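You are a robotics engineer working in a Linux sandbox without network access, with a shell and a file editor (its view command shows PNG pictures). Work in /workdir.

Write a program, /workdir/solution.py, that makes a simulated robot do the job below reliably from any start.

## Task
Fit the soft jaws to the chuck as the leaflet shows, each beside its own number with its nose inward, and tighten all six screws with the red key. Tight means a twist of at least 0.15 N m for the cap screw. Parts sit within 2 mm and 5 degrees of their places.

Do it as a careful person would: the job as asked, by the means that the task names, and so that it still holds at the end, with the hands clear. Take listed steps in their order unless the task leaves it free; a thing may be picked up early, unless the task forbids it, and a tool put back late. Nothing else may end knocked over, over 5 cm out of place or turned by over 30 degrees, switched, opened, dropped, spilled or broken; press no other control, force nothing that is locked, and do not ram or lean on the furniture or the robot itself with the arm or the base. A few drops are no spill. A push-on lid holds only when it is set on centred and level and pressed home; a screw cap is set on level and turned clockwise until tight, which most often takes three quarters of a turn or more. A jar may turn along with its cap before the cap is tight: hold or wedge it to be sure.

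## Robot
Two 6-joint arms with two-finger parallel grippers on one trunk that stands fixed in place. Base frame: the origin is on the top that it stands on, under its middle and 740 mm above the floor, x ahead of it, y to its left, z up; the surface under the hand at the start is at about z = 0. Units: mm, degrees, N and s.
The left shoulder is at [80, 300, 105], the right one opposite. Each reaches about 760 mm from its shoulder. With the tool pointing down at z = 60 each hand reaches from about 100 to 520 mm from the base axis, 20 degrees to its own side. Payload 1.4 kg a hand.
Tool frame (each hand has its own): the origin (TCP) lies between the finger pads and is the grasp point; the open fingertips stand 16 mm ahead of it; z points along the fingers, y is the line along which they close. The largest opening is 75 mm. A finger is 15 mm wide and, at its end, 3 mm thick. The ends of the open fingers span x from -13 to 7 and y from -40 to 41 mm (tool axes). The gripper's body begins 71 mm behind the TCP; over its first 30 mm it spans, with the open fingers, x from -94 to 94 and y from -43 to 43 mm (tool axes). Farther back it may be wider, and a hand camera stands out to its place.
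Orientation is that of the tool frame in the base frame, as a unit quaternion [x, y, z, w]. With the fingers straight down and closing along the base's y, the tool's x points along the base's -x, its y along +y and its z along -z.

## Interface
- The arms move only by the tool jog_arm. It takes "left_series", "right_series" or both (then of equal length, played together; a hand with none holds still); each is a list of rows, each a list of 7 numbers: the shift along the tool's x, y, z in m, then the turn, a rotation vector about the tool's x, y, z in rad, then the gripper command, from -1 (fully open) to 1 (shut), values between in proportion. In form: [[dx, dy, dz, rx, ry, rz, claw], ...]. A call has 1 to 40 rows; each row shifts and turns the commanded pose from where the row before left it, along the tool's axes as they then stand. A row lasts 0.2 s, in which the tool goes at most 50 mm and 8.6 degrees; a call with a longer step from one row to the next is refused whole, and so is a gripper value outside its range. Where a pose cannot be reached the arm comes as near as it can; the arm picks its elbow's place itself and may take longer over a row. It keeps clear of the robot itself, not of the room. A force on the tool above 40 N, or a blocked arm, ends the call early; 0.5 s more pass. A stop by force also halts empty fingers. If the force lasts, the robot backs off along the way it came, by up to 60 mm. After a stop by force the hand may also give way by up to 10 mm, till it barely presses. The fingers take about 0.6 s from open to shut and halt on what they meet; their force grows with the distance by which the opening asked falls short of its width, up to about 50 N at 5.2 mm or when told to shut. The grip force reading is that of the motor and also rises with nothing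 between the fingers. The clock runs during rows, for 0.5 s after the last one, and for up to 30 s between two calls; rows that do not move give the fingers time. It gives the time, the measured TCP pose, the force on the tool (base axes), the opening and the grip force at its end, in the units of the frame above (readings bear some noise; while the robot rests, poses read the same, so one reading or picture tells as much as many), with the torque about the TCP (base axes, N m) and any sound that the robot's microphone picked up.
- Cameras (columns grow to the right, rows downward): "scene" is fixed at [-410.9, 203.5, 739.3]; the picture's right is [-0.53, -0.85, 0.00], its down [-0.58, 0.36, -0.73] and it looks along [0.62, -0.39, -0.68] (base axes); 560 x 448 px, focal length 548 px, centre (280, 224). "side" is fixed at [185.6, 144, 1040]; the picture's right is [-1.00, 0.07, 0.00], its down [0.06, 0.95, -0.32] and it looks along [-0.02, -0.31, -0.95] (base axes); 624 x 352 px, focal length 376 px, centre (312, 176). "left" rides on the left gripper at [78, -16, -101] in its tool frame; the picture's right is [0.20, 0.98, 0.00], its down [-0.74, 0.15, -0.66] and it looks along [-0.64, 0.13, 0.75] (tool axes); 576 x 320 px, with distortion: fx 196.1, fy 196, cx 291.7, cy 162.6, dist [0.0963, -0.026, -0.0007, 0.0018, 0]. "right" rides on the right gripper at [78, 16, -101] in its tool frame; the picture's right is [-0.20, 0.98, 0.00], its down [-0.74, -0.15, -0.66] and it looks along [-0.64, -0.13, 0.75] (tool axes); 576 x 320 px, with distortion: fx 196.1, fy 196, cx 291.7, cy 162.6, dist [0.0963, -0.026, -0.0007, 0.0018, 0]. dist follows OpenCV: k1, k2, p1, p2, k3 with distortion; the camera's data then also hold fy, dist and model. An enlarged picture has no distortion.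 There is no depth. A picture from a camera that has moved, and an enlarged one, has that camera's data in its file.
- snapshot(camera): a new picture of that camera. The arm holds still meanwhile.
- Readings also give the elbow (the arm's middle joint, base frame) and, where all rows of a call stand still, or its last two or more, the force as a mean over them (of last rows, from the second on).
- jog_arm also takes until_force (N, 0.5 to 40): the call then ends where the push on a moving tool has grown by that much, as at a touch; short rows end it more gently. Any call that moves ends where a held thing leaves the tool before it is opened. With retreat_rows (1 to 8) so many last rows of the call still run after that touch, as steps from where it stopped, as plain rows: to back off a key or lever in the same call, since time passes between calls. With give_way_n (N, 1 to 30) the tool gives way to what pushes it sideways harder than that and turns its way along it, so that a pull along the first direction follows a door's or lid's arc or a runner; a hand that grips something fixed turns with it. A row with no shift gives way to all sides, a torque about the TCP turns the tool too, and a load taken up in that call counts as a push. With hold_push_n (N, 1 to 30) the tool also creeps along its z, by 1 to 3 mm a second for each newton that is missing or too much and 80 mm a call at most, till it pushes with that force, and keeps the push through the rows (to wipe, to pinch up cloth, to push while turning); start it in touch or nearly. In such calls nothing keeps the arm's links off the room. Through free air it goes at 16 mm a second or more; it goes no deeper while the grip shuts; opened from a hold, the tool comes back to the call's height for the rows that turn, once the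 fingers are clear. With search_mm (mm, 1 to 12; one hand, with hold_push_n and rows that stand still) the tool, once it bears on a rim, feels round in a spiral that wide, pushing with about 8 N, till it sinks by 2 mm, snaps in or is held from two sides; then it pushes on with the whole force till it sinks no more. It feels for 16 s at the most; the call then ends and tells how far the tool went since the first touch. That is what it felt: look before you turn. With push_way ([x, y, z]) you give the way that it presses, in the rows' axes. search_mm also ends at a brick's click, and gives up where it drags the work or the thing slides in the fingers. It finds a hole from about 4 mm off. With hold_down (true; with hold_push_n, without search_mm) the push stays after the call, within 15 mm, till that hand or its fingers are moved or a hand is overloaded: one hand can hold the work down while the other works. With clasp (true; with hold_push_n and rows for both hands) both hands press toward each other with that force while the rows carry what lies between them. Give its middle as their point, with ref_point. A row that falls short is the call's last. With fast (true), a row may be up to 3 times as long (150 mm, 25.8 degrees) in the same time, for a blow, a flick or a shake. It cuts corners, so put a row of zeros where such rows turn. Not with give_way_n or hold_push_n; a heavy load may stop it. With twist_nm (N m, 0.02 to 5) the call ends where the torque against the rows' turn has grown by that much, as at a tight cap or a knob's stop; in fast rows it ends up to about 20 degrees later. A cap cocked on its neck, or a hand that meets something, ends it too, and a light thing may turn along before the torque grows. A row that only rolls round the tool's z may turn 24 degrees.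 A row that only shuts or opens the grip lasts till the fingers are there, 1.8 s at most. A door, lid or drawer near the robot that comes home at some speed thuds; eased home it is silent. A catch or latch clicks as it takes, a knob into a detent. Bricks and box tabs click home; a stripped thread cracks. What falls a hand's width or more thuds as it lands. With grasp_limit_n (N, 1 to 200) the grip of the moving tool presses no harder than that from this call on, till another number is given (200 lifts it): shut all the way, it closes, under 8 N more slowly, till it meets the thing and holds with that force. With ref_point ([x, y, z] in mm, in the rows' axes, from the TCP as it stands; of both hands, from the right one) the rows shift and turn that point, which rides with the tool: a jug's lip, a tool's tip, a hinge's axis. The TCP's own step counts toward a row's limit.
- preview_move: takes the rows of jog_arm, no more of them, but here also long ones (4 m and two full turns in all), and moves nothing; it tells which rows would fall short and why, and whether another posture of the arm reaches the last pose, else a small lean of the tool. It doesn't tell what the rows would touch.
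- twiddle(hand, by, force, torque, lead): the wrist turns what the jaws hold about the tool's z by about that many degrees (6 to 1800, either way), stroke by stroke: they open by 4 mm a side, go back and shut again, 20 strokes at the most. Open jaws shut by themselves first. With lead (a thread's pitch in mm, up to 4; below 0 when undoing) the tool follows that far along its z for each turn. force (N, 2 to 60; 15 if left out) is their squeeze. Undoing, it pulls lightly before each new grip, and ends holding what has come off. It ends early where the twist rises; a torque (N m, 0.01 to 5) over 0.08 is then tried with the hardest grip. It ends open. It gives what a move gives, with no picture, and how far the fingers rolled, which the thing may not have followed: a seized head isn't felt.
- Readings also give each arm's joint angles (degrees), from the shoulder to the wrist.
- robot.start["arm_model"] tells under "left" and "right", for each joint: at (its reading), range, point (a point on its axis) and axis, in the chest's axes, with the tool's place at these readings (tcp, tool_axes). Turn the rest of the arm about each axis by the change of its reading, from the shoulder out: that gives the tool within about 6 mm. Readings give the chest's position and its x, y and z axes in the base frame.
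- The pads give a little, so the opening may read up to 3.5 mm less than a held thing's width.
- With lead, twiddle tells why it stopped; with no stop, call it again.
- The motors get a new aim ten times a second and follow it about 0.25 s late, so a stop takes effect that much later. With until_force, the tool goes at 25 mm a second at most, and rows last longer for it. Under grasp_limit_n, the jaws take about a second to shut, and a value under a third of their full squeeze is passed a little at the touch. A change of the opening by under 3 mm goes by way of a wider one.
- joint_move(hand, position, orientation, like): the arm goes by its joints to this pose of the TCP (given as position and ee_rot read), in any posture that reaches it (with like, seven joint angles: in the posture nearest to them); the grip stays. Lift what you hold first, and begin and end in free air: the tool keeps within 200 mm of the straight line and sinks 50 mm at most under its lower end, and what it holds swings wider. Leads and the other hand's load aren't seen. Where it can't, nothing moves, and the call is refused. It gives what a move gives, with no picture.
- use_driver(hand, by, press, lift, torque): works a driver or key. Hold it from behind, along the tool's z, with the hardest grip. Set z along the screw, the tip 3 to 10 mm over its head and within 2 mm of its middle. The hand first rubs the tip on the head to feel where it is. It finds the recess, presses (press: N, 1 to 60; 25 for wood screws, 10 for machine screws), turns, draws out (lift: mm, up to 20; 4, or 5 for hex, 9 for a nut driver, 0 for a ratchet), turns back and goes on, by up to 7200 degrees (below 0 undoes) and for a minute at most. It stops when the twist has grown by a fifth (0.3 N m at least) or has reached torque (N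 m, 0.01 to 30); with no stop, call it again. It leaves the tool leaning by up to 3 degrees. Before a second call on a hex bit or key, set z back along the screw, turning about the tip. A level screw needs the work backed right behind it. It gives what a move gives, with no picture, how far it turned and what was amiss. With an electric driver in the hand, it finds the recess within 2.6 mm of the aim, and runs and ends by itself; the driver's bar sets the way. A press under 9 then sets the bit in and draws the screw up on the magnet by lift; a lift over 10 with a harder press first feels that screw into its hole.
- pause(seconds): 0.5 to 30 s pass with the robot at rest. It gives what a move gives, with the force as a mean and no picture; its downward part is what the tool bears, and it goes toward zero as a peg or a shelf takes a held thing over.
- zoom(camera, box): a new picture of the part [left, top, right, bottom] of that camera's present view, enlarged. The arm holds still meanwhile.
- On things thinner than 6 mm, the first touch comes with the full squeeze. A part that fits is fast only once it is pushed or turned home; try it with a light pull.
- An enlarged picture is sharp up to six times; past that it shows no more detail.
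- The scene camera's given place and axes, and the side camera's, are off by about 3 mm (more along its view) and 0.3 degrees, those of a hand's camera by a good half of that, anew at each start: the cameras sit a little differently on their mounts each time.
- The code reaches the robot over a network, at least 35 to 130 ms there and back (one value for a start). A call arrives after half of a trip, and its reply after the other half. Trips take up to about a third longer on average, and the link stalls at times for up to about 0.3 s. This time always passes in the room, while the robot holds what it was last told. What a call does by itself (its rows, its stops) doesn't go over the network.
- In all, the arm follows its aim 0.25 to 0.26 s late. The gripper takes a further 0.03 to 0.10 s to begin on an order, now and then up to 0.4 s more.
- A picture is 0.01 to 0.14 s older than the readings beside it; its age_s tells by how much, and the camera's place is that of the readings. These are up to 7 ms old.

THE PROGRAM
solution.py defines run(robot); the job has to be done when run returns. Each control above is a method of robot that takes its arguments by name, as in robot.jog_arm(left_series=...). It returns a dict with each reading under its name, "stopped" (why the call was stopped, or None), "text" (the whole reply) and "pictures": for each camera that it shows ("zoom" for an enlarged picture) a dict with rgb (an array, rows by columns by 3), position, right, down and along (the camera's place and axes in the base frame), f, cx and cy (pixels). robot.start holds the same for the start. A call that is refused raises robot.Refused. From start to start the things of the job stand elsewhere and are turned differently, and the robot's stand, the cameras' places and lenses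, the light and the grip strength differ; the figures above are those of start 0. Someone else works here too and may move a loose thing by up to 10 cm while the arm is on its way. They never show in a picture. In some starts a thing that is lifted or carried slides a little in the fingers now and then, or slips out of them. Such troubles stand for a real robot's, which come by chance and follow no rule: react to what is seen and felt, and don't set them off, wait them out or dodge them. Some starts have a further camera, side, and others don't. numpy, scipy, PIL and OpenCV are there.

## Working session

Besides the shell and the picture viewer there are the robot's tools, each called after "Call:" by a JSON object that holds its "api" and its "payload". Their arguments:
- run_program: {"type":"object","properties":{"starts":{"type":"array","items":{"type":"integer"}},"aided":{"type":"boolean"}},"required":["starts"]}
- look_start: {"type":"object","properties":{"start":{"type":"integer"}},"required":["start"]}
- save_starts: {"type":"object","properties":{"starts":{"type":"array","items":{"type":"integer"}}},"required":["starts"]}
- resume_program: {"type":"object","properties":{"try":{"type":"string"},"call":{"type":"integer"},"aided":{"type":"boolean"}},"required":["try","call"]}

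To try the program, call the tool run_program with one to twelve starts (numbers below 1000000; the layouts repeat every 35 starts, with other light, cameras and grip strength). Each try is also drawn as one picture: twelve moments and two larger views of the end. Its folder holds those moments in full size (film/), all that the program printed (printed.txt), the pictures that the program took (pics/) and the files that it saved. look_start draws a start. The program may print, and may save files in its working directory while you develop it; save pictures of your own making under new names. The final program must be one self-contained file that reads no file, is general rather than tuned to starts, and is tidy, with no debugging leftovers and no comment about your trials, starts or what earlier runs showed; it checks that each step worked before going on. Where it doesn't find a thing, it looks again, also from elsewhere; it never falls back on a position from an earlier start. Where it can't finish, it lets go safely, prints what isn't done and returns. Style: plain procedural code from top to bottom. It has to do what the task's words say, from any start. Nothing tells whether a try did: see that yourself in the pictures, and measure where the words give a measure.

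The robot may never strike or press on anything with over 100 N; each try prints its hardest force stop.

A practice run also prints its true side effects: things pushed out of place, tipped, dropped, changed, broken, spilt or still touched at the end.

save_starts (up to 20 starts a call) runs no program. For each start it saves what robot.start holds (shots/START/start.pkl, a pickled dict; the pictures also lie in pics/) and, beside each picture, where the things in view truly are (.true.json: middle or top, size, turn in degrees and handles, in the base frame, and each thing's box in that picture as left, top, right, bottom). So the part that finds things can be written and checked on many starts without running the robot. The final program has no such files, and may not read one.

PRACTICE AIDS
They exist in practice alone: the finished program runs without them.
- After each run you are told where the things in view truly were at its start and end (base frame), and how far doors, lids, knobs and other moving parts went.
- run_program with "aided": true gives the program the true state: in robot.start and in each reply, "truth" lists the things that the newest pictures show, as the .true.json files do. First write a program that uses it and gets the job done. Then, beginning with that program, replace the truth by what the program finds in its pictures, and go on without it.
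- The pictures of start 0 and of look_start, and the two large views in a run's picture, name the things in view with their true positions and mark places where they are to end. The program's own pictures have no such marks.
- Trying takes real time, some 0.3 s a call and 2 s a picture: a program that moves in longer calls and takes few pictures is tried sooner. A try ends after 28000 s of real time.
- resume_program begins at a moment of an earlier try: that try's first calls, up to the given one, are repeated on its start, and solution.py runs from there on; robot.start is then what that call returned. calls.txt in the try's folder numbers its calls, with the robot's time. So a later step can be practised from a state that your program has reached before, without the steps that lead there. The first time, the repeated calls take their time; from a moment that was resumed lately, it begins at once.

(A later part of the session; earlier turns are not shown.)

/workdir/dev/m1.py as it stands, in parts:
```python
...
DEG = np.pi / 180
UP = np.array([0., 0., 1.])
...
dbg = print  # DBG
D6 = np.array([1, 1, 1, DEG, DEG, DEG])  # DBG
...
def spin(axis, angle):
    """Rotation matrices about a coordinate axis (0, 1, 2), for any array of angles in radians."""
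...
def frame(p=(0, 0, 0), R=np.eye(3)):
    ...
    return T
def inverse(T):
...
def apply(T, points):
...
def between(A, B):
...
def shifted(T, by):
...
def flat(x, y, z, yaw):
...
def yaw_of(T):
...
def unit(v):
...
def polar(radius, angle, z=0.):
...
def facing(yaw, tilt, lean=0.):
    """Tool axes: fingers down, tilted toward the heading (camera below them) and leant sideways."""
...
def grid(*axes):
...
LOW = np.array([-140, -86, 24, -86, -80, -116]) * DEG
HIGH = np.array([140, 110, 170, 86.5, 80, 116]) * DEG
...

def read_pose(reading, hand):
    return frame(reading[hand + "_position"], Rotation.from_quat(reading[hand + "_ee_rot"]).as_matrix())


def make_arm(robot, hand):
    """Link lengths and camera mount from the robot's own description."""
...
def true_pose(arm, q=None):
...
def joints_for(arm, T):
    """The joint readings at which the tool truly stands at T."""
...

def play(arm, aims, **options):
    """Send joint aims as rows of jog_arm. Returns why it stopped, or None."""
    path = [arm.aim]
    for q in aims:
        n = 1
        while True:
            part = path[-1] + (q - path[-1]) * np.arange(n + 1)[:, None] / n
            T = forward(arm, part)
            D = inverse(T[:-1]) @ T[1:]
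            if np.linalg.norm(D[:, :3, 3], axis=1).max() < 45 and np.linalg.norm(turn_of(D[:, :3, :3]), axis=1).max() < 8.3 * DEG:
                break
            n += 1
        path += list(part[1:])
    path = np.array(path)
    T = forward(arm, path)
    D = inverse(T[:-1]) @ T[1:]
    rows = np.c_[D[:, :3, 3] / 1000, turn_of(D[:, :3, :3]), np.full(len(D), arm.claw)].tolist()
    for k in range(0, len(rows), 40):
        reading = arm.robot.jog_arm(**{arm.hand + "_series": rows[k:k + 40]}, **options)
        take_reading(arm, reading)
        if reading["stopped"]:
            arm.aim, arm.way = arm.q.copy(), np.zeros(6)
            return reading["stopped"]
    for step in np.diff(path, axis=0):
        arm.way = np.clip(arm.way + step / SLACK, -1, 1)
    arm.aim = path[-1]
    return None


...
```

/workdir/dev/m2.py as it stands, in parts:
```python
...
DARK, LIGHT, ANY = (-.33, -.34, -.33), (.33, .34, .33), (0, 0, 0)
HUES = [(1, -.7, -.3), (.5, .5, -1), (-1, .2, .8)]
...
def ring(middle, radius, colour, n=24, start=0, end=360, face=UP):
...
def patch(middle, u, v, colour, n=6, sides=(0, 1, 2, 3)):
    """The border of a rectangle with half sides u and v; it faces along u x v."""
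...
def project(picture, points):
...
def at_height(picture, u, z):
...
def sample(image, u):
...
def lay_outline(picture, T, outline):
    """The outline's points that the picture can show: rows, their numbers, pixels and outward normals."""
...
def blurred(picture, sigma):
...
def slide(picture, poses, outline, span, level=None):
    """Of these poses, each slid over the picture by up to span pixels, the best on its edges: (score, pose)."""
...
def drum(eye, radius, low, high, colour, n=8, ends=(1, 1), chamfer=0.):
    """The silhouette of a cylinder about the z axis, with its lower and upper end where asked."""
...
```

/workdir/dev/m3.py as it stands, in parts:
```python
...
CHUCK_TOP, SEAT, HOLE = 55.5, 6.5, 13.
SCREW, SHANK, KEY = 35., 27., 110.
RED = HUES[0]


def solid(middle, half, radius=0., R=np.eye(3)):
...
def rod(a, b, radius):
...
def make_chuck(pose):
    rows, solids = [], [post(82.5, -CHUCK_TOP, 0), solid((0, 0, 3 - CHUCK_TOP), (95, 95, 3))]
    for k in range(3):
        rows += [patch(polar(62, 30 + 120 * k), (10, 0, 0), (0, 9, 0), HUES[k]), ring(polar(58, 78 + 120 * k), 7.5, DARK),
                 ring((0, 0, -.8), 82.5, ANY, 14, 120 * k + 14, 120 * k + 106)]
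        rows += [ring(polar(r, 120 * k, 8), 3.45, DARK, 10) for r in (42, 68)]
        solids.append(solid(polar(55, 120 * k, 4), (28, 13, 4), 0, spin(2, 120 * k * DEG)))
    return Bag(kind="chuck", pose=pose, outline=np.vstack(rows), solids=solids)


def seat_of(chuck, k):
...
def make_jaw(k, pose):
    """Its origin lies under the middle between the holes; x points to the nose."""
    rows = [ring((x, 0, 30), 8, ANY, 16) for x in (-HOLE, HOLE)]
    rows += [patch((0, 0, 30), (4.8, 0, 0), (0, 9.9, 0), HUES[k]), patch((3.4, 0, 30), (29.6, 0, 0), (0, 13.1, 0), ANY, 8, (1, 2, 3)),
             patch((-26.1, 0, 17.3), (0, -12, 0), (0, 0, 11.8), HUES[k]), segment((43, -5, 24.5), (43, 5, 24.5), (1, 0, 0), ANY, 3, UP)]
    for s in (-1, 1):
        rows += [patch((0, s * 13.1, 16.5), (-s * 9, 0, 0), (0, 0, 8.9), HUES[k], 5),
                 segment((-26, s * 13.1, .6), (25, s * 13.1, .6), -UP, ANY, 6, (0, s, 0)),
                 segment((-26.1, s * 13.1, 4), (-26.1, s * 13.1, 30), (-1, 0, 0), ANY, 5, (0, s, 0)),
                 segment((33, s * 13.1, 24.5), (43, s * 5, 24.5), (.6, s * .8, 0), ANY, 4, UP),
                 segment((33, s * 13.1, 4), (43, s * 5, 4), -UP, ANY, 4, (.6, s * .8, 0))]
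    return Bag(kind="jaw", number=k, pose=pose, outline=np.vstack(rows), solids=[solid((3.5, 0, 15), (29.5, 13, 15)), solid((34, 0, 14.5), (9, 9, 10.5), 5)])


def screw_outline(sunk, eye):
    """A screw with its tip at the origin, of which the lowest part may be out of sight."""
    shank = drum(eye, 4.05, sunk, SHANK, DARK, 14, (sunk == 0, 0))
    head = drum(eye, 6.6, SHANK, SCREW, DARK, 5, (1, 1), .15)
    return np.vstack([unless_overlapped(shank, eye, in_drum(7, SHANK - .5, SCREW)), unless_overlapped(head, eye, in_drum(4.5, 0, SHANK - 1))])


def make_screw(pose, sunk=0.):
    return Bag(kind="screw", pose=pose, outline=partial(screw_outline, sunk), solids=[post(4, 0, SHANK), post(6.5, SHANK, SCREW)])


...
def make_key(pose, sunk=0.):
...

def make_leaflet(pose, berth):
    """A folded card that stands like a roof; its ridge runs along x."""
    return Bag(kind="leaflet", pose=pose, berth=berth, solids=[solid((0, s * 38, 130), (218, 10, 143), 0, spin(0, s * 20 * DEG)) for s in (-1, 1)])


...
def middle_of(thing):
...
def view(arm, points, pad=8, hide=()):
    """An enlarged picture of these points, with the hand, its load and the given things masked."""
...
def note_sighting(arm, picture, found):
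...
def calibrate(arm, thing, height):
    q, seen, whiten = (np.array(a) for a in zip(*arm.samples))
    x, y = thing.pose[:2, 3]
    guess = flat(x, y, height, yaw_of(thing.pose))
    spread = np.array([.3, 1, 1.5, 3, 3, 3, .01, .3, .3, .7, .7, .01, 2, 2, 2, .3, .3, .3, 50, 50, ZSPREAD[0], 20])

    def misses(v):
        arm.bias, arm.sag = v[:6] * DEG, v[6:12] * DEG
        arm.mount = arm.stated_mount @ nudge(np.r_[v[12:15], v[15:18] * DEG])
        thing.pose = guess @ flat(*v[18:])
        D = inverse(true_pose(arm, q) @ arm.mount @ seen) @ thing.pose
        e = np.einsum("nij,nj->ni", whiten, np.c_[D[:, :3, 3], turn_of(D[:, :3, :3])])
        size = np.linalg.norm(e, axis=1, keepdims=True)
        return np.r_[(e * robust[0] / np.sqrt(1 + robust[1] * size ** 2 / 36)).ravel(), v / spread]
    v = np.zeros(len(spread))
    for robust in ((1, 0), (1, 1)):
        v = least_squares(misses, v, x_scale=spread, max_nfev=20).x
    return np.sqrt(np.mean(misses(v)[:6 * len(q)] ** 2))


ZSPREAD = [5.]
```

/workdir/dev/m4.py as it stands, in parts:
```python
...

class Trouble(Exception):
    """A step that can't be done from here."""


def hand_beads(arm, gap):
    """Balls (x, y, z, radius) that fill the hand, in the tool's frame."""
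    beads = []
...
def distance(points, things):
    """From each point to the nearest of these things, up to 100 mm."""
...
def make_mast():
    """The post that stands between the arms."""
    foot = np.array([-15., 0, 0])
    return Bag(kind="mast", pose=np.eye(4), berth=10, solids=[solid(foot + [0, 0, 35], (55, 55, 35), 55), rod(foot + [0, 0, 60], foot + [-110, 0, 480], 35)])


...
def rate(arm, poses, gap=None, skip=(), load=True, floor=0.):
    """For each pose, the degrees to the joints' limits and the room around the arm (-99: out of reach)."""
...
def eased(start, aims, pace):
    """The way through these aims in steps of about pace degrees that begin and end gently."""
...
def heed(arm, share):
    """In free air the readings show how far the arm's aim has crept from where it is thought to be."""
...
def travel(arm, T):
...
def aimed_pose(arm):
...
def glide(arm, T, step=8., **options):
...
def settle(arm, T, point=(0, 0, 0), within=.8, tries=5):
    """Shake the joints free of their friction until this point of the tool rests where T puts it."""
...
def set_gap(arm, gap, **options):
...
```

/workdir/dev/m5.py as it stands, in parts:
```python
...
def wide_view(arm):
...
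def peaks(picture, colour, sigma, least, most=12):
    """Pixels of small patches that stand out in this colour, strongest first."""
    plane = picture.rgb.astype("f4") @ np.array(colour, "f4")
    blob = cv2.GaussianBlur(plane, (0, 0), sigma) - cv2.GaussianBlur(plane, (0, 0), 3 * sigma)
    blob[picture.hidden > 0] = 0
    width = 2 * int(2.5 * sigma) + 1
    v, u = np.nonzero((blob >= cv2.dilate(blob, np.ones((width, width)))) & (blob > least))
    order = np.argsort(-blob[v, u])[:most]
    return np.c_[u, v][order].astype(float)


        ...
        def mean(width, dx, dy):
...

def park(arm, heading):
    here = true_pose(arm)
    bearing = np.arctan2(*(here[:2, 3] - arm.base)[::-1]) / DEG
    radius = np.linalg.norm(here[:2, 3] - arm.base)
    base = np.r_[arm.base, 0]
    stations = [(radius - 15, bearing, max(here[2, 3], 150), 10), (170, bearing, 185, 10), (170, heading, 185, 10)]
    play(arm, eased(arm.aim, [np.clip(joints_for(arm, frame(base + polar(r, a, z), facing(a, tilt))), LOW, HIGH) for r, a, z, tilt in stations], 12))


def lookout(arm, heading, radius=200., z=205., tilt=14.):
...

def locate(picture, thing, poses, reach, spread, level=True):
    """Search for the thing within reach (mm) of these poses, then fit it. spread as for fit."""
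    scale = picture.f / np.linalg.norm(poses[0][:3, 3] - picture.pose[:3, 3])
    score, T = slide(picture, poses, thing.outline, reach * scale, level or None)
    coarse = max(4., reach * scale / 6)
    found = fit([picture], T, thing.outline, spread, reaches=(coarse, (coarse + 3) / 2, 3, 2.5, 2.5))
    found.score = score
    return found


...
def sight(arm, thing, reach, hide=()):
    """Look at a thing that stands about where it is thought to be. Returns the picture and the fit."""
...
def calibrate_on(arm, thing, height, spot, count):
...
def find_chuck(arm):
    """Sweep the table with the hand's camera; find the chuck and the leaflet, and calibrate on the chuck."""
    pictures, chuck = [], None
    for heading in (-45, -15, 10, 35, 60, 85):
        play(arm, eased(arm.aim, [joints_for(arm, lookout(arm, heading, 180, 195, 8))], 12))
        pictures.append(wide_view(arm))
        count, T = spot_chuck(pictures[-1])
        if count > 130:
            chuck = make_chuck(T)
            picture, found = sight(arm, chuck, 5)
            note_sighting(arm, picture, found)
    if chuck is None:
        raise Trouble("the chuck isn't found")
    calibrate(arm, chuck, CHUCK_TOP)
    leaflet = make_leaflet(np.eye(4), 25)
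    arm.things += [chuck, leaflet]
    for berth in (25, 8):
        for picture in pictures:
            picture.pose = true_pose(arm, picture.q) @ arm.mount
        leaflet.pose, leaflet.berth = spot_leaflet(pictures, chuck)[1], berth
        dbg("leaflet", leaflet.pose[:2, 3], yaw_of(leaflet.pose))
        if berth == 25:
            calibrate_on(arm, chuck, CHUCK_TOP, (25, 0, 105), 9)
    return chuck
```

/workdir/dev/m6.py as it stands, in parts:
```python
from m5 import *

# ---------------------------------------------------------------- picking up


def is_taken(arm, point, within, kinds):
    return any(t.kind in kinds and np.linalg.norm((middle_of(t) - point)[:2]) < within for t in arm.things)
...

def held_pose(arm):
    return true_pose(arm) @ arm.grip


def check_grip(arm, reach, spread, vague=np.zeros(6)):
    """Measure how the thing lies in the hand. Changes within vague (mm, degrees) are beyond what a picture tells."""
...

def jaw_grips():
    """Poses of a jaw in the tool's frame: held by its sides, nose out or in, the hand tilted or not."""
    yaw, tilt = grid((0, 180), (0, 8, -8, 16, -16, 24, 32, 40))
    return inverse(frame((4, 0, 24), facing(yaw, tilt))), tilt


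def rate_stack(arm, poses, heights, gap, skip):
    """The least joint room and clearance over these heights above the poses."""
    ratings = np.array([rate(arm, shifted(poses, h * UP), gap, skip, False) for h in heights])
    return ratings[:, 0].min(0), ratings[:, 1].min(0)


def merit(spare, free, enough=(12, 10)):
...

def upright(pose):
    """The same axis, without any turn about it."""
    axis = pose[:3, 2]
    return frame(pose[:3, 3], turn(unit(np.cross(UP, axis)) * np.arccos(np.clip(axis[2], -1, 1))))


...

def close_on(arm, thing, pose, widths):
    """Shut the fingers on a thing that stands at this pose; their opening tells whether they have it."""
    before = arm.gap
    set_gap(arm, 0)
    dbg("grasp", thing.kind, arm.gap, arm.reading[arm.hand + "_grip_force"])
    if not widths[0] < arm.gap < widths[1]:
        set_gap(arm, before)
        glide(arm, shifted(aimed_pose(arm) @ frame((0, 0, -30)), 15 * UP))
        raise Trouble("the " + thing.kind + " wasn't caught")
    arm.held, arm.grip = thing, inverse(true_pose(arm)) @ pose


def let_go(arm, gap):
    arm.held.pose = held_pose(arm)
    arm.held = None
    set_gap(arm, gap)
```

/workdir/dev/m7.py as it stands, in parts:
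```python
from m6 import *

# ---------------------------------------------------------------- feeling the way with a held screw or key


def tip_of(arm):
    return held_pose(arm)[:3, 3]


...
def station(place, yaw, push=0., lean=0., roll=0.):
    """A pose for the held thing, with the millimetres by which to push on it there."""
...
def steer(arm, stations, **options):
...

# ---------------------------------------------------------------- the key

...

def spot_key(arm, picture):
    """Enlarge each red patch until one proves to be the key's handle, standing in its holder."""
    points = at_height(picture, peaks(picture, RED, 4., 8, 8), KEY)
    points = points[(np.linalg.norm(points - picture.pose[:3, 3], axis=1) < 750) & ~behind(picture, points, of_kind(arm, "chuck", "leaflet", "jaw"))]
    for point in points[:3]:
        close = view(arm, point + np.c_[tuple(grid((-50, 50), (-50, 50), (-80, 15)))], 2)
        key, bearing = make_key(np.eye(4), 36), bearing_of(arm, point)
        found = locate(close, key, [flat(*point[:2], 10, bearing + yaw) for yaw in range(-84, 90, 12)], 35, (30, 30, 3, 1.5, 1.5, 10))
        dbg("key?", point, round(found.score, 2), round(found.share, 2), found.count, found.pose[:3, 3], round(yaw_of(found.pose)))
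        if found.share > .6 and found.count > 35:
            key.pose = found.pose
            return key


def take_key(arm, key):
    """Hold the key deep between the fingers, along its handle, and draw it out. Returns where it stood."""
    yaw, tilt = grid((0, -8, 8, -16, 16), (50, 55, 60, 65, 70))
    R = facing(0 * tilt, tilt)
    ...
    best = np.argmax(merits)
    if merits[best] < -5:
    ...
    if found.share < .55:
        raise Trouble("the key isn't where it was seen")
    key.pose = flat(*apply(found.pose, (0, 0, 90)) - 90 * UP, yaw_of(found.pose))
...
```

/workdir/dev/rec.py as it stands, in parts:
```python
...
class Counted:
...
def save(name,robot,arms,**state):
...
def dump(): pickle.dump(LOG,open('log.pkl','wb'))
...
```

View /workdir/runs/011_start0/film.png

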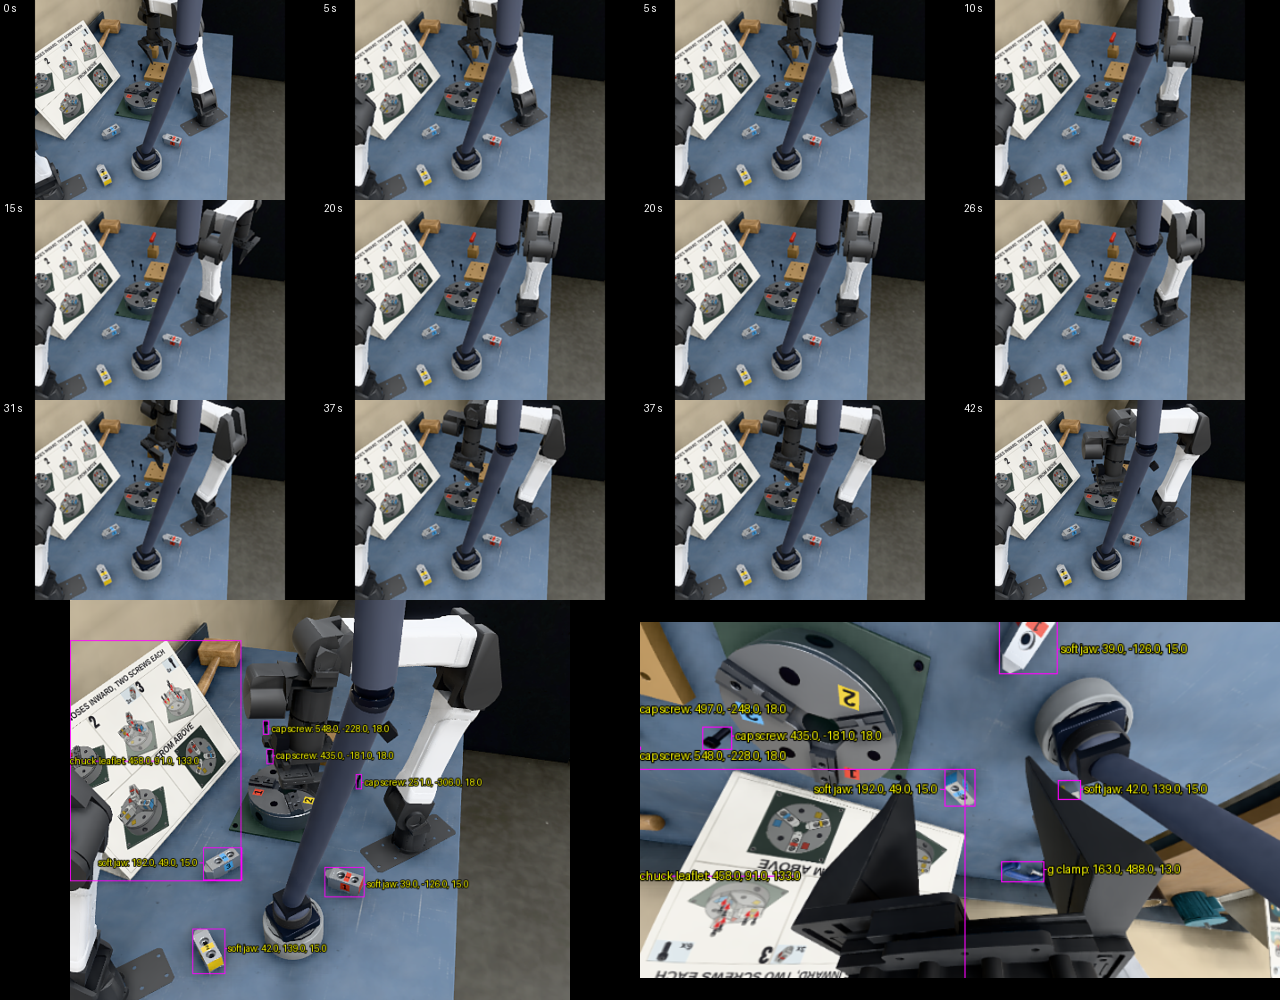

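```bash
cd /workdir; python - <<'EOF'
s=open('dev/m4.py').read()
s=s.replace('''

class Trouble(Exception):
    """A step that can't be done from here."""

''','\n')
s=s.replace('''    foot = np.array([-15., 0, 0])
    return Bag(kind="mast", pose=np.eye(4), berth=10, solids=[solid(foot + [0, 0, 35], (55, 55, 35), 55), rod(foot + [0, 0, 60], foot + [-110, 0, 480], 35)])''',
'''    foot = np.array([-6., 0, 0])
    return Bag(kind="mast", pose=np.eye(4), berth=12, solids=[solid(foot + [0, 0, 35], (50, 50, 35), 50), rod(foot + [0, 0, 60], foot + [-115, 0, 480], 26)])''')
open('dev/m4.py','w').write(s)

s=open('dev/m1.py').read()
s=s.replace('''def read_pose(reading, hand):''','''class Trouble(Exception):
    """A step that can't be done as it was begun."""


def read_pose(reading, hand):''')
s=s.replace('''        if reading["stopped"]:
            arm.aim, arm.way = arm.q.copy(), np.zeros(6)
            return reading["stopped"]
''','''        dropped = arm.held and arm.gap < arm.held.width - 3.5
        if reading["stopped"] or dropped:
            dbg("STOP", reading["stopped"], arm.gap)
            arm.aim, arm.way = arm.q.copy(), np.zeros(6)
        if dropped:
            thing, arm.held = arm.held, None
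            thing.pose = true_pose(arm) @ arm.grip
            lose(arm, thing, "slipped from the fingers")
        if reading["stopped"]:
            return reading["stopped"]
''')
s=s.replace('''def play(arm, aims, **options):''','''def lose(arm, thing, why):
    """Forget a thing that isn't where it was, but remember where to begin looking for it."""
    arm.things[:] = [t for t in arm.things if t is not thing]
    arm.hints[thing.kind] = thing.pose[:3, 3]
    raise Trouble("the %s %s" % (thing.kind, why))


def play(arm, aims, **options):''')
open('dev/m1.py','w').write(s)

s=open('dev/m3.py').read()
s=s.replace("50, 50, ZSPREAD[0], 20])","50, 50, 5, 20])").replace("\n\nZSPREAD = [5.]\n","")
s=s.replace("def misses(v):","def misses(v, lenience):").replace("thing.pose = guess @ flat(*v[18:])","thing.pose, arm.lift = guess @ flat(v[18], v[19], 0, v[21]), v[20]")
s=s.replace("(e * robust[0] / np.sqrt(1 + robust[1] * size ** 2 / 36))","(e / np.sqrt(1 + lenience * size ** 2))")
s=s.replace('''    for robust in ((1, 0), (1, 1)):
        v = least_squares(misses, v, x_scale=spread, max_nfev=20).x
    return np.sqrt(np.mean(misses(v)[:6 * len(q)] ** 2))''','''    for lenience in (0, 1 / 36):
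        v = least_squares(misses, v, x_scale=spread, max_nfev=20, args=(lenience,)).x
    return np.sqrt(np.mean(misses(v, lenience)[:6 * len(q)] ** 2))''')
s=s.replace('''def make_leaflet(''','''def make_holder(key):
    return Bag(kind="holder", pose=key.pose @ frame(-10 * UP), solids=[solid((0, 0, 22), (24, 24, 23))])


def make_block(pose):
    """The wooden block with six holes for screws."""
    rows = [patch((0, 0, BLOCK), (70, 0, 0), (0, 50, 0), ANY, 12)] + [ring(hole, 4.5, DARK, 8) for hole in BLOCK_HOLES]
    return Bag(kind="block", pose=pose, outline=np.vstack(rows), solids=[solid((0, 0, BLOCK / 2), (70, 50, BLOCK / 2))])


def make_leaflet(''')
s=s.replace("RED = HUES[0]\n","PLATE, BLOCK = 6., 20.\nBLOCK_HOLES = np.c_[tuple(grid((-45, 0, 45), (-25, 25), (BLOCK,)))]\nRED, TAN = HUES[0], (.8, .2, -1)\n")
s=s.replace("solid((0, 0, 3 - CHUCK_TOP), (95, 95, 3))","solid((0, 0, PLATE / 2 - CHUCK_TOP), (95, 95, PLATE / 2))")
s=s.replace('''    shank = drum(eye, 4.05, sunk, SHANK, DARK, 14, (sunk == 0, 0))
    head = drum(eye, 6.6, SHANK''','''    shank = drum(eye, 4., sunk, SHANK, DARK, 14, (sunk == 0, 0), .4)
    head = drum(eye, 6.5, SHANK''')
s=s.replace('return Bag(kind="screw", pose=pose, outline','return Bag(kind="screw", pose=pose, sunk=sunk, placed=False, outline')
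s=s.replace('return Bag(kind="jaw", number=k, pose=pose,','return Bag(kind="jaw", number=k, pose=pose, placed=False,')
open('dev/m3.py','w').write(s)

s=open('dev/m5.py').read()
s=s.replace('''    plane = picture.rgb.astype("f4") @ np.array(colour, "f4")
''','''    plane = picture.rgb.astype("f4") @ np.array(colour, "f4")
    if colour is DARK:
        plane = -60 * np.log(15 - plane)
''')
a=s.index('def park('); b=s.index('def locate(')
s=s[:a]+'''def lookout(arm, heading, radius=180.):
    return frame(np.r_[arm.base, 0] + polar(radius, heading, 195), facing(heading, radius / 9 - 12))


def bearing_of(arm, point):
    return np.arctan2(*(np.asarray(point)[:2] - arm.base)[::-1]) / DEG


def of_kind(arm, *kinds):
    return [t for t in arm.things if t.kind in kinds]


'''+s[b:]
s=s.replace('''    pictures, chuck = [], None
    for heading in (-45, -15, 10, 35, 60, 85):
        play(arm, eased(arm.aim, [joints_for(arm, lookout(arm, heading, 180, 195, 8))], 12))
''','''    here, pictures, chuck = true_pose(arm), [], None
    bearing, radius = bearing_of(arm, here[:3, 3]), np.linalg.norm(here[:2, 3] - arm.base)
    raised = frame(np.r_[arm.base, 0] + polar(radius - 15, bearing, max(here[2, 3], 150)), facing(bearing, 10))
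    play(arm, eased(arm.aim, np.clip(joints_for(arm, np.array([raised, lookout(arm, bearing)])), LOW, HIGH), 12))
    for heading in (-45, -15, 10, 35, 60, 85):
        play(arm, eased(arm.aim, [joints_for(arm, lookout(arm, heading))], 12))
''')
s+='''

def park(arm):
    """Fold the arm away to its own side."""
    for heading in (55, 75, 35):
        try:
            return travel(arm, lookout(arm, heading if arm.hand == "left" else -heading, 170))
        except Trouble as trouble:
            dbg("park", trouble)


def behind(picture, points, things):
    """Which of these points are hidden by the things."""
    eye = picture.pose[:3, 3]
    return distance(points[:, None] + np.linspace(0, 1, 80)[:, None] * (eye - points[:, None]), things).min(1) < 0


def suspects(arm, picture, spots, height, far, screens):
    """The points at this height which these pixels show, unless too far off or behind things of those kinds."""
    points = at_height(picture, spots, height)
    points = points[np.linalg.norm(points - picture.pose[:3, 3], axis=1) < far]
    return points[~behind(picture, points, of_kind(arm, "mast", "leaflet", *screens))] if len(points) else points


def box_about(point, half, low=0, high=0):
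    return point + np.c_[tuple(grid((-half, half), (-half, half), (low, high)))]


def hue_number(colour):
    """Which of the three label colours this is most like."""
    tint = colour - colour.mean(-1, keepdims=True)
    return np.argmax(tint @ unit(np.array([[1, -.42, -.58], [.55, .4, -.95], [-1, .1, .9]])).T, -1)


def spot_jaw(arm, picture, k):
    """Enlarge each patch of this jaw's colour until one proves to be the jaw."""
    spots = peaks(picture, HUES[k], 2., 9, 14)
    spots = spots[hue_number(blurred(picture, 1.)[spots[:, 1].astype(int), spots[:, 0].astype(int)]) == k]
    for point in suspects(arm, picture, spots, 22, 560, ("chuck", "block", "key", "holder", "jaw"))[:3]:
        close, jaw = view(arm, box_about(point, 55), 2), make_jaw(k, np.eye(4))
        found = locate(close, jaw, [flat(*point[:2], 0, yaw) for yaw in range(0, 360, 12)], 26, (20, 20, 10, 3, 3, 10))
        label = sample(blurred(close, 1.), project(close, apply(found.pose, np.c_[tuple(grid((-3, 3), (-8, 8), (30,)))]))[None])
        dbg("jaw?", k, point, round(found.score, 2), round(found.share, 2), found.count, found.pose[:3, 3], round(yaw_of(found.pose)))
        if found.share > .62 and found.count > 45 and hue_number(label[0].mean(0)) == k:
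            jaw.pose = found.pose
            return arm.things.append(jaw)


def spot_jaws(arm, picture):
    for k in {0, 1, 2} - {jaw.number for jaw in of_kind(arm, "jaw")}:
        spot_jaw(arm, picture, k)
    return len(of_kind(arm, "jaw")) == 3


def spot_key(arm, picture):
    """Enlarge each red patch until one proves to be the key's handle, standing in its holder."""
    for point in suspects(arm, picture, peaks(picture, RED, 4., 8, 8), KEY, 750, ("chuck", "jaw"))[:3]:
        close, key, bearing = view(arm, box_about(point, 50, -80, 15), 2), make_key(np.eye(4), 36), bearing_of(arm, point)
        found = locate(close, key, [flat(*point[:2], 10, bearing + yaw) for yaw in range(-84, 90, 12)], 35, (30, 30, 3, 1.5, 1.5, 10))
        dbg("key?", point, round(found.score, 2), round(found.share, 2), found.count, found.pose[:3, 3], round(yaw_of(found.pose)))
        if found.share > .6 and found.count > 35:
            key.pose = found.pose
            arm.things[:] = [t for t in arm.things if t.kind != "holder"] + [key, make_holder(key)]
            return True
    return False


def spot_block(arm, picture):
    for point in suspects(arm, picture, peaks(picture, TAN, 11., 12, 4), BLOCK, 600, ("chuck", "jaw", "key", "holder"))[:2]:
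        close, block = view(arm, box_about(point, 90), 2), make_block(np.eye(4))
        found = locate(close, block, [flat(*point[:2], 0, yaw) for yaw in range(0, 180, 6)], 40, (30, 30, 4, 2, 2, 10))
        dbg("block?", point, round(found.score, 2), round(found.share, 2), found.count, found.pose[:3, 3], round(yaw_of(found.pose)))
        if found.share > .5 and found.count > 40:
            block.pose = found.pose
            return arm.things.append(block)


def rests(arm, point):
    """The ways in which a screw can stand, lean or lie about this point."""
    screws, ground = [], [0.]
    for chuck in of_kind(arm, "chuck"):
        out = np.abs(apply(inverse(chuck.pose), point)[:2]).max() - 95
        ground = [0.] * int(out > -12) + [PLATE] * int(out < 12)
    for block in of_kind(arm, "block"):
        local = apply(inverse(block.pose), point)[:2]
        out = np.abs(local) - (70, 50)
        if np.linalg.norm(BLOCK_HOLES[:, :2] - local, axis=1).min() < 24:
            screws.append(make_screw(frame([*point[:2], PLATE]), BLOCK - PLATE))
        if abs(out.max()) < 28:
            ways = [yaw_of(block.pose) + (180 * (local[k] > 0), 270 - 180 * (local[k] < 0))[k] for k in (0, 1) if abs(out[k]) < 28]
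            screws += [make_screw(flat(*point[:2], 16.5, way + more) @ frame(R=spin(1, 35 * DEG)) @ frame(-17.5 * UP)) for way in ways for more in (-20, 0, 20)]
        ground = ground * int(out.max() > -20) + [BLOCK] * int(out.max() < 5)
    for z in ground:
        screws += [make_screw(frame([*point[:2], z]))] * int(z < BLOCK)
        screws += [make_screw(flat(*point[:2], z + 5.4, yaw) @ frame(R=spin(1, 84 * DEG)) @ frame(-17.5 * UP)) for yaw in range(0, 360, 15)]
    return screws


def darkness(picture, screw):
    """How bright the brighter parts of the screw's axis are, against what lies beside it."""
    rows, _, u, normal = lay_outline(picture, screw.pose, screw.outline)
    axis = project(picture, apply(screw.pose, np.linspace(screw.sunk + 3, SCREW - 3, 12)[:, None] * UP))
    inside, beside = (sample(blurred(picture, 1.5), p[None])[0].mean(1) for p in (axis, u + 5 * normal))
    return np.percentile(inside, 80) / np.median(beside) if len(u) else 9.


def make_out_screw(arm, pictures, point, reach):
    """The screw, standing, leaning or lying, that best explains these pictures of the point, if any does."""
    best = (0., None, None)
    for screw in rests(arm, point):
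        scores, poses = zip(*[slide(p, [screw.pose], screw.outline, reach * p.f / np.linalg.norm(point - p.pose[:3, 3]), True) for p in pictures])
        score = np.mean(scores) + .06 * (screw.pose[2, 2] > .99) - .01 * np.linalg.norm((poses[0] - poses[-1])[:3, 3])
        if score > best[0]:
            best = score, screw, poses[-1]
    score, screw, pose = best
    if screw:
        found = locate(pictures[-1], screw, [pose], 2, (1.5, 1.5, 1.5, 1, 1, 1) if pose[2, 2] > .99 else (1.5, 1.5, 1.5, 6, 3, 1))
        screw.pose = found.pose
        dbg("screw?", point, "score %.2f share %.2f n %d dark %.2f tilt %.0f sunk %d" % (score, found.share, found.count, darkness(pictures[-1], screw), np.arccos(min(1, screw.pose[2, 2])) / DEG, screw.sunk), middle_of(screw))
        if found.share > .65 and found.count > 25 and darkness(pictures[-1], screw) < .6:
            return screw


def spot_screws(arm, picture):
    """Enlarge each dark patch of about a screw's size."""
    for point in suspects(arm, picture, peaks(picture, DARK, 2.2, 14, 30), 20, 560, ("jaw", "key", "holder")):
        known = [Bag(pose=s.pose, solids=s.solids, berth=7) for s in of_kind(arm, "screw")]
        bodies = [Bag(pose=c.pose, solids=c.solids[:1]) for c in of_kind(arm, "chuck")]
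        if len(known) < 6 and np.linalg.norm(point[:2] - arm.base) > 110 and not behind(picture, point[None], known + bodies)[0]:
            screw = make_out_screw(arm, [view(arm, box_about(point, 28), 2)], point, 14)
            if screw and distance(middle_of(screw), known) > 0:
                arm.things.append(screw)
    return len(of_kind(arm, "screw")) == 6


def spot_tools(arm, picture):
    if not of_kind(arm, "key"):
        spot_key(arm, picture)
    if not of_kind(arm, "block"):
        spot_block(arm, picture)
    return bool(of_kind(arm, "key") and of_kind(arm, "block"))


def survey(arm, heading, spotter, stops):
    """Look round from up to so many places, those toward the heading first, till the spotter has all it seeks."""
    turns, radius = grid(range(-150, 151, 25), (180, 315))
    order = [k for k in np.argsort(np.abs(turns + 1) + radius / 9) if abs(heading + turns[k]) < 130]
    poses = np.array([lookout(arm, heading + turns[k], radius[k]) for k in order])
    spare, free = rate(arm, poses, 75, floor=arm.floor)
    for T in poses[(spare > 0) & (free > 15)][:stops]:
        travel(arm, T)
        if arm.gap < 70:
            set_gap(arm, 75)
        dbg("lookout", arm.hand, T[:3, 3], spotter.__name__)
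        if spotter(arm, wide_view(arm)):
            return True
    return False
'''
open('dev/m5.py','w').write(s)

s6=open('dev/m6.py').read(); s7=open('dev/m7.py').read()
a=s7.index('def tip_of'); b=s7.index('# ---------------------------------------------------------------- the key')
feel=s7[a:b]
s7="from m6 import *\n\n"+s7[b:]
a=s7.index('def spot_key'); b=s7.index('def take_key'); s7=s7[:a]+s7[b:]
s7=s7.replace('''        raise Trouble("the key isn't where it was seen")''','''        lose(arm, key, "isn't where it was seen")''')
open('dev/m7.py','w').write(s7)
chk=s6[s6.index('def held_pose'):s6.index('def jaw_grips')]
rs=s6[s6.index('def rate_stack'):s6.index('def upright')]
open('dev/m6.py','w').write('''from m5 import *

# ---------------------------------------------------------------- holding things


'''+rs+chk+'''def close_on(arm, thing, pose, widths):
    """Shut the fingers on a thing that stands at this pose; their opening tells whether they have it."""
    before = arm.gap
    set_gap(arm, 0)
    dbg("grasp", thing.kind, arm.gap, arm.reading[arm.hand + "_grip_force"])
    if not widths[0] < arm.gap < widths[1]:
        set_gap(arm, before)
        glide(arm, shifted(aimed_pose(arm) @ frame((0, 0, -30)), 15 * UP))
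        lose(arm, thing, "wasn't caught")
    arm.held, arm.grip, thing.width = thing, inverse(true_pose(arm)) @ pose, min(arm.gap, widths[0] + 3)


def let_go(arm, gap):
    arm.held.pose = held_pose(arm)
    arm.held = None
    set_gap(arm, gap)


'''+feel.rstrip()+"\n")
EOF
cat > dev/m8.py <<'EOF'
from m7 import *

# ---------------------------------------------------------------- the jaws


def jaw_grips():
    """Poses of a jaw in the tool's frame: held by its sides, nose out or in, the hand tilted or not."""
    yaw, tilt = grid((0, 180), (0, 8, -8, 16, -16, 24, 32, 40))
    return inverse(frame((4, 0, 24), facing(yaw, tilt))), np.abs(tilt) / 100


def rate_jaw_grips(arm, jaw, poses, grips):
    """The merit of each grip at each of these poses of the jaw."""
    tools = (poses[:, None] @ inverse(grips)).reshape(-1, 4, 4)
    return merit(*rate_stack(arm, tools, (0, 45), 46, [jaw])).reshape(len(poses), -1)


def find_jaws(right):
    left, chuck = right.other, of_kind(right, "chuck")[0]
    heading = bearing_of(right, right.hints["jaw"]) if "jaw" in right.hints else bearing_of(right, chuck.pose[:3, 3]) + 45
    if not survey(right, heading, spot_jaws, 7):
        park(right)
        survey(left, -100, spot_jaws, 6)
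        park(left)
    if len(of_kind(right, "jaw")) < 3 and not survey(right, heading - 60, spot_jaws, 12):
        raise Trouble("a jaw isn't found")


def take_jaw(arm, jaw, grip):
    travel(arm, shifted(jaw.pose @ inverse(grip), 50 * UP))
    set_gap(arm, 46)
    picture = view(arm, box_about(middle_of(jaw), 50, -15, 15), 4)
    found = locate(picture, jaw, [jaw.pose @ flat(0, 0, 0, yaw) for yaw in (-10, 0, 10)], 25, (20, 20, 8, 3, 3, 8))
    dbg("jaw hover", round(found.share, 2), found.count, between(jaw.pose, found.pose) / D6)
    if found.share < .62 or found.count < 45:
        lose(arm, jaw, "isn't where it was seen")
    jaw.pose = flat(*apply(found.pose, 24 * UP) - 24 * UP, yaw_of(found.pose))
    T = jaw.pose @ inverse(grip)
    if merit(*rate_stack(arm, T[None], (0, 20), 40, [jaw]))[0] < 0:
        raise Trouble("the jaw can't be gripped that way")
    glide(arm, shifted(T, 28 * UP))
    heed(arm, .6)
    glide(arm, shifted(T, 8 * UP), 6)
    glide(arm, T, 3)
    close_on(arm, jaw, jaw.pose, (22, 29))
    glide(arm, shifted(T, 45 * UP))
    check_jaw(arm)


def check_jaw(arm):
    return check_grip(arm, 5, (3, 3, 3, 3, 5, 3)) or check_grip(arm, 14, (10, 3, 10, 3, 20, 3))


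def set_down(arm, pose):
    """Stand the held jaw on the table."""
    jaw, foot, yaw = arm.held, pose[:3, 3], yaw_of(pose)
    travel(arm, shifted(pose, 35 * UP) @ inverse(arm.grip))
    check_jaw(arm)
    steer(arm, [station(foot + z * UP, yaw, push) for z, push in ((30, 0), (24, 0), (18, 0), (13, 0), (9, 0), (6, 0), (3, 0), (1, 1), (0, 3), (-1, 5), (-2, 6))])
    dbg("set down", tip_of(arm) - foot)
    steer(arm, [station(tip_of(arm), yaw)])
    let_go(arm, 46)
    glide(arm, shifted(aimed_pose(arm), 45 * UP))


def shift_jaw(arm, right, jaw, seat):
    """Move a jaw to a place from which the right hand can take it to its seat, or at least take it."""
    grips, awkward = jaw_grips()
    here, there = rate_jaw_grips(arm, jaw, jaw.pose[None], grips)[0] - awkward, rate_jaw_grips(right, jaw, seat[None], grips)[0]
    if here.max() < 0:
        raise Trouble("a jaw is out of reach")
    x, y = grid(range(120, 341, 44), range(-160, 161, 40))
    spots, others = np.c_[x, y, 0 * x], [t for t in arm.things if t is not jaw]
    spots = spots[distance(spots + 15 * UP, others) > 62]
    best = (0., None, None)
    for spot in spots[np.argsort(np.linalg.norm(spots - (jaw.pose[:3, 3] + (200, -20, 0)) / 2, axis=1))][:14]:
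        poses = frame(spot, spin(2, np.arange(0, 360, 20) * DEG))
        put = np.minimum(rate_jaw_grips(arm, jaw, poses, grips[here > 0]), here[here > 0])
        again = rate_jaw_grips(right, jaw, poses, grips)
        merits = np.minimum(put.max(1), again.max(1)) + np.maximum(np.minimum(again, there).max(1), 0)
        k = np.argmax(merits)
        if merits[k] > best[0]:
            best = merits[k], poses[k], grips[here > 0][np.argmax(put[k])]
        if best[0] > 3:
            break
    dbg("shift", arm.hand, best[0], None if best[1] is None else (best[1][:3, 3], yaw_of(best[1])))
    if best[1] is None:
        raise Trouble("there is no place to turn a jaw round")
    take_jaw(arm, jaw, best[2])
    set_down(arm, best[1])


def seat_jaw(arm, chuck):
    """Lower the held jaw on to its tongue, and see that it sits."""
    jaw = arm.held
    travel(arm, shifted(seat_of(chuck, jaw.number), 25 * UP) @ inverse(arm.grip))
    check_jaw(arm)
    jaw.pose = held_pose(arm)
    picture, found = sight(arm, chuck, 5, of_kind(arm, "jaw"))
    dbg("chuck", round(found.share, 2), found.count, between(chuck.pose, found.pose) / D6)
    seat = seat_of(found if found.share > .6 and found.count > 50 else chuck, jaw.number)
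    place, yaw = seat[:3, 3], yaw_of(seat)
    steer(arm, [station(place + z * UP, yaw) for z in (20, 14, 9)])
    settle(arm, flat(*place + 8 * UP, yaw) @ inverse(arm.grip), arm.grip[:3, 3])
    steer(arm, [station(place + z * UP, yaw, push) for z, push in ((6, 0), (4, 0), (2, 0), (0, 1), (0, 4), (0, 7), (0, 7))])
    dbg("   down", between(seat, held_pose(arm)) / D6)
    for k in range(4):
        phase = 30 * np.arange(12 * k + 1, 12 * k + 13)
        steer(arm, [station(place + polar((1.5 + k) * np.sin(a * DEG), yaw + a / 2.6), yaw + (1 + k) * np.sin(1.5 * a * DEG), 8) for a in phase])
        dbg("   rubbed", between(seat, held_pose(arm)) / D6)
        if tip_of(arm)[2] < place[2] + 1.2:
            break
    steer(arm, [station(tip_of(arm), yaw, 1)])
    let_go(arm, 42)
    glide(arm, shifted(aimed_pose(arm), 35 * UP))
    on_jaw, on_chuck = sight(arm, jaw, 5)[1], sight(arm, chuck, 5, of_kind(arm, "jaw"))[1]
    miss = between(seat_of(on_chuck, jaw.number), on_jaw.pose) / [1, 1, 1, DEG, DEG, DEG]
    dbg("seated", round(on_jaw.share, 2), round(on_chuck.share, 2), miss)
    if on_jaw.share < .55:
        lose(arm, jaw, "isn't seen on its seat")
    if (np.abs(miss) > (2, 1.5, 2, 3, 3, 3)).any():
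        jaw.pose = on_jaw.pose
        raise Trouble("a jaw doesn't sit")
    jaw.pose, jaw.placed = seat_of(chuck, jaw.number), True


def fit_a_jaw(right, chuck):
    """Bring one jaw a step nearer to its seat."""
    if not right.held:
        if len(of_kind(right, "jaw")) < 3:
            find_jaws(right)
        grips, awkward = jaw_grips()
        loose = [jaw for jaw in of_kind(right, "jaw") if not jaw.placed]
        merits = np.array([rate_jaw_grips(right, jaw, np.array([jaw.pose, seat_of(chuck, jaw.number)]), grips) - awkward for jaw in loose])
        both, pick = merits.min(1), merits[:, 0].max(1)
        dbg("jaw merits", [j.number for j in loose], both.max(1), pick)
        jaw = loose[np.argmax(np.maximum(both.max(1), pick - 5))]
        if pick.max() < 0:
            return fetch_jaw(right.other, jaw, seat_of(chuck, jaw.number))
        if both.max() < 0:
            return shift_jaw(right, right, jaw, seat_of(chuck, jaw.number))
        take_jaw(right, jaw, grips[np.argmax(both[np.argmax(both.max(1))])])
    seat_jaw(right, chuck)


def fetch_jaw(left, jaw, seat):
    """The left hand brings over a jaw that the right one can't take."""
    park(left.other)
    if len(left.samples) < 3:
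        survey(left, bearing_of(left, jaw.pose[:3, 3]), lambda *_: True, 1)
        picture, found = sight(left, jaw, 45)
        dbg("left sight", found.share, found.count, between(jaw.pose, found.pose) / D6)
        if found.share > .55:
            note_sighting(left, picture, found)
            calibrate(left, jaw, 0)
        calibrate_on(left, jaw, 0, (20, 0, 95), 6)
    try:
        shift_jaw(left, left.other, jaw, seat)
    finally:
        if left.held:
            set_down(left, flat(*tip_of(left)[:2], 0, yaw_of(held_pose(left))))
        park(left)
EOF
cat > solution.py <<'EOF'
import sys,pickle,time; sys.path.insert(0,'/workdir/dev')
from m8 import *
from rec import *
import m5
def run(robot):
    robot=Counted(robot); t0=time.time(); c0=time.process_time()
    def T(s): print('== %s at %.0f s cpu %.0f'%(s,time.time()-t0,time.process_time()-c0))
    A=make_arm(robot,'right'); L=make_arm(robot,'left'); A.other,L.other=L,A; A.things=L.things=[make_mast()]; A.hints=L.hints={}
    wide=[]; w=m5.wide_view
    def wv(arm):
        p=w(arm); q=copy.copy(p); q.blurs={}; wide.append(q); return p
    m5.wide_view=wv
    try:
        chuck=find_chuck(A); T('chuck'); park(L); b=bearing_of(A,chuck.pose[:3,3])
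        print(survey(A,b-25,spot_tools,8)); T('tools')
        print(survey(A,b-25,spot_screws,8)); T('screws')
        A.floor=L.floor=60
        save('survey',robot,[A,L],chuck=chuck)
        for n in range(10):
            if sum(j.placed for j in of_kind(A,'jaw'))==3: break
            try: fit_a_jaw(A,chuck)
            except Trouble as e: print('TROUBLE',e)
            T('jaw step')
        save('jaws',robot,[A,L],chuck=chuck)
    except Trouble as e: print('TROUBLE',e)
    finally: dump(); pickle.dump(wide,open('wide.pkl','wb'))
EOF
python -c "
import sys; sys.path.insert(0,'dev'); import m8"; python -m pyflakes --version 2>/dev/null
```

```text
(no output)
```

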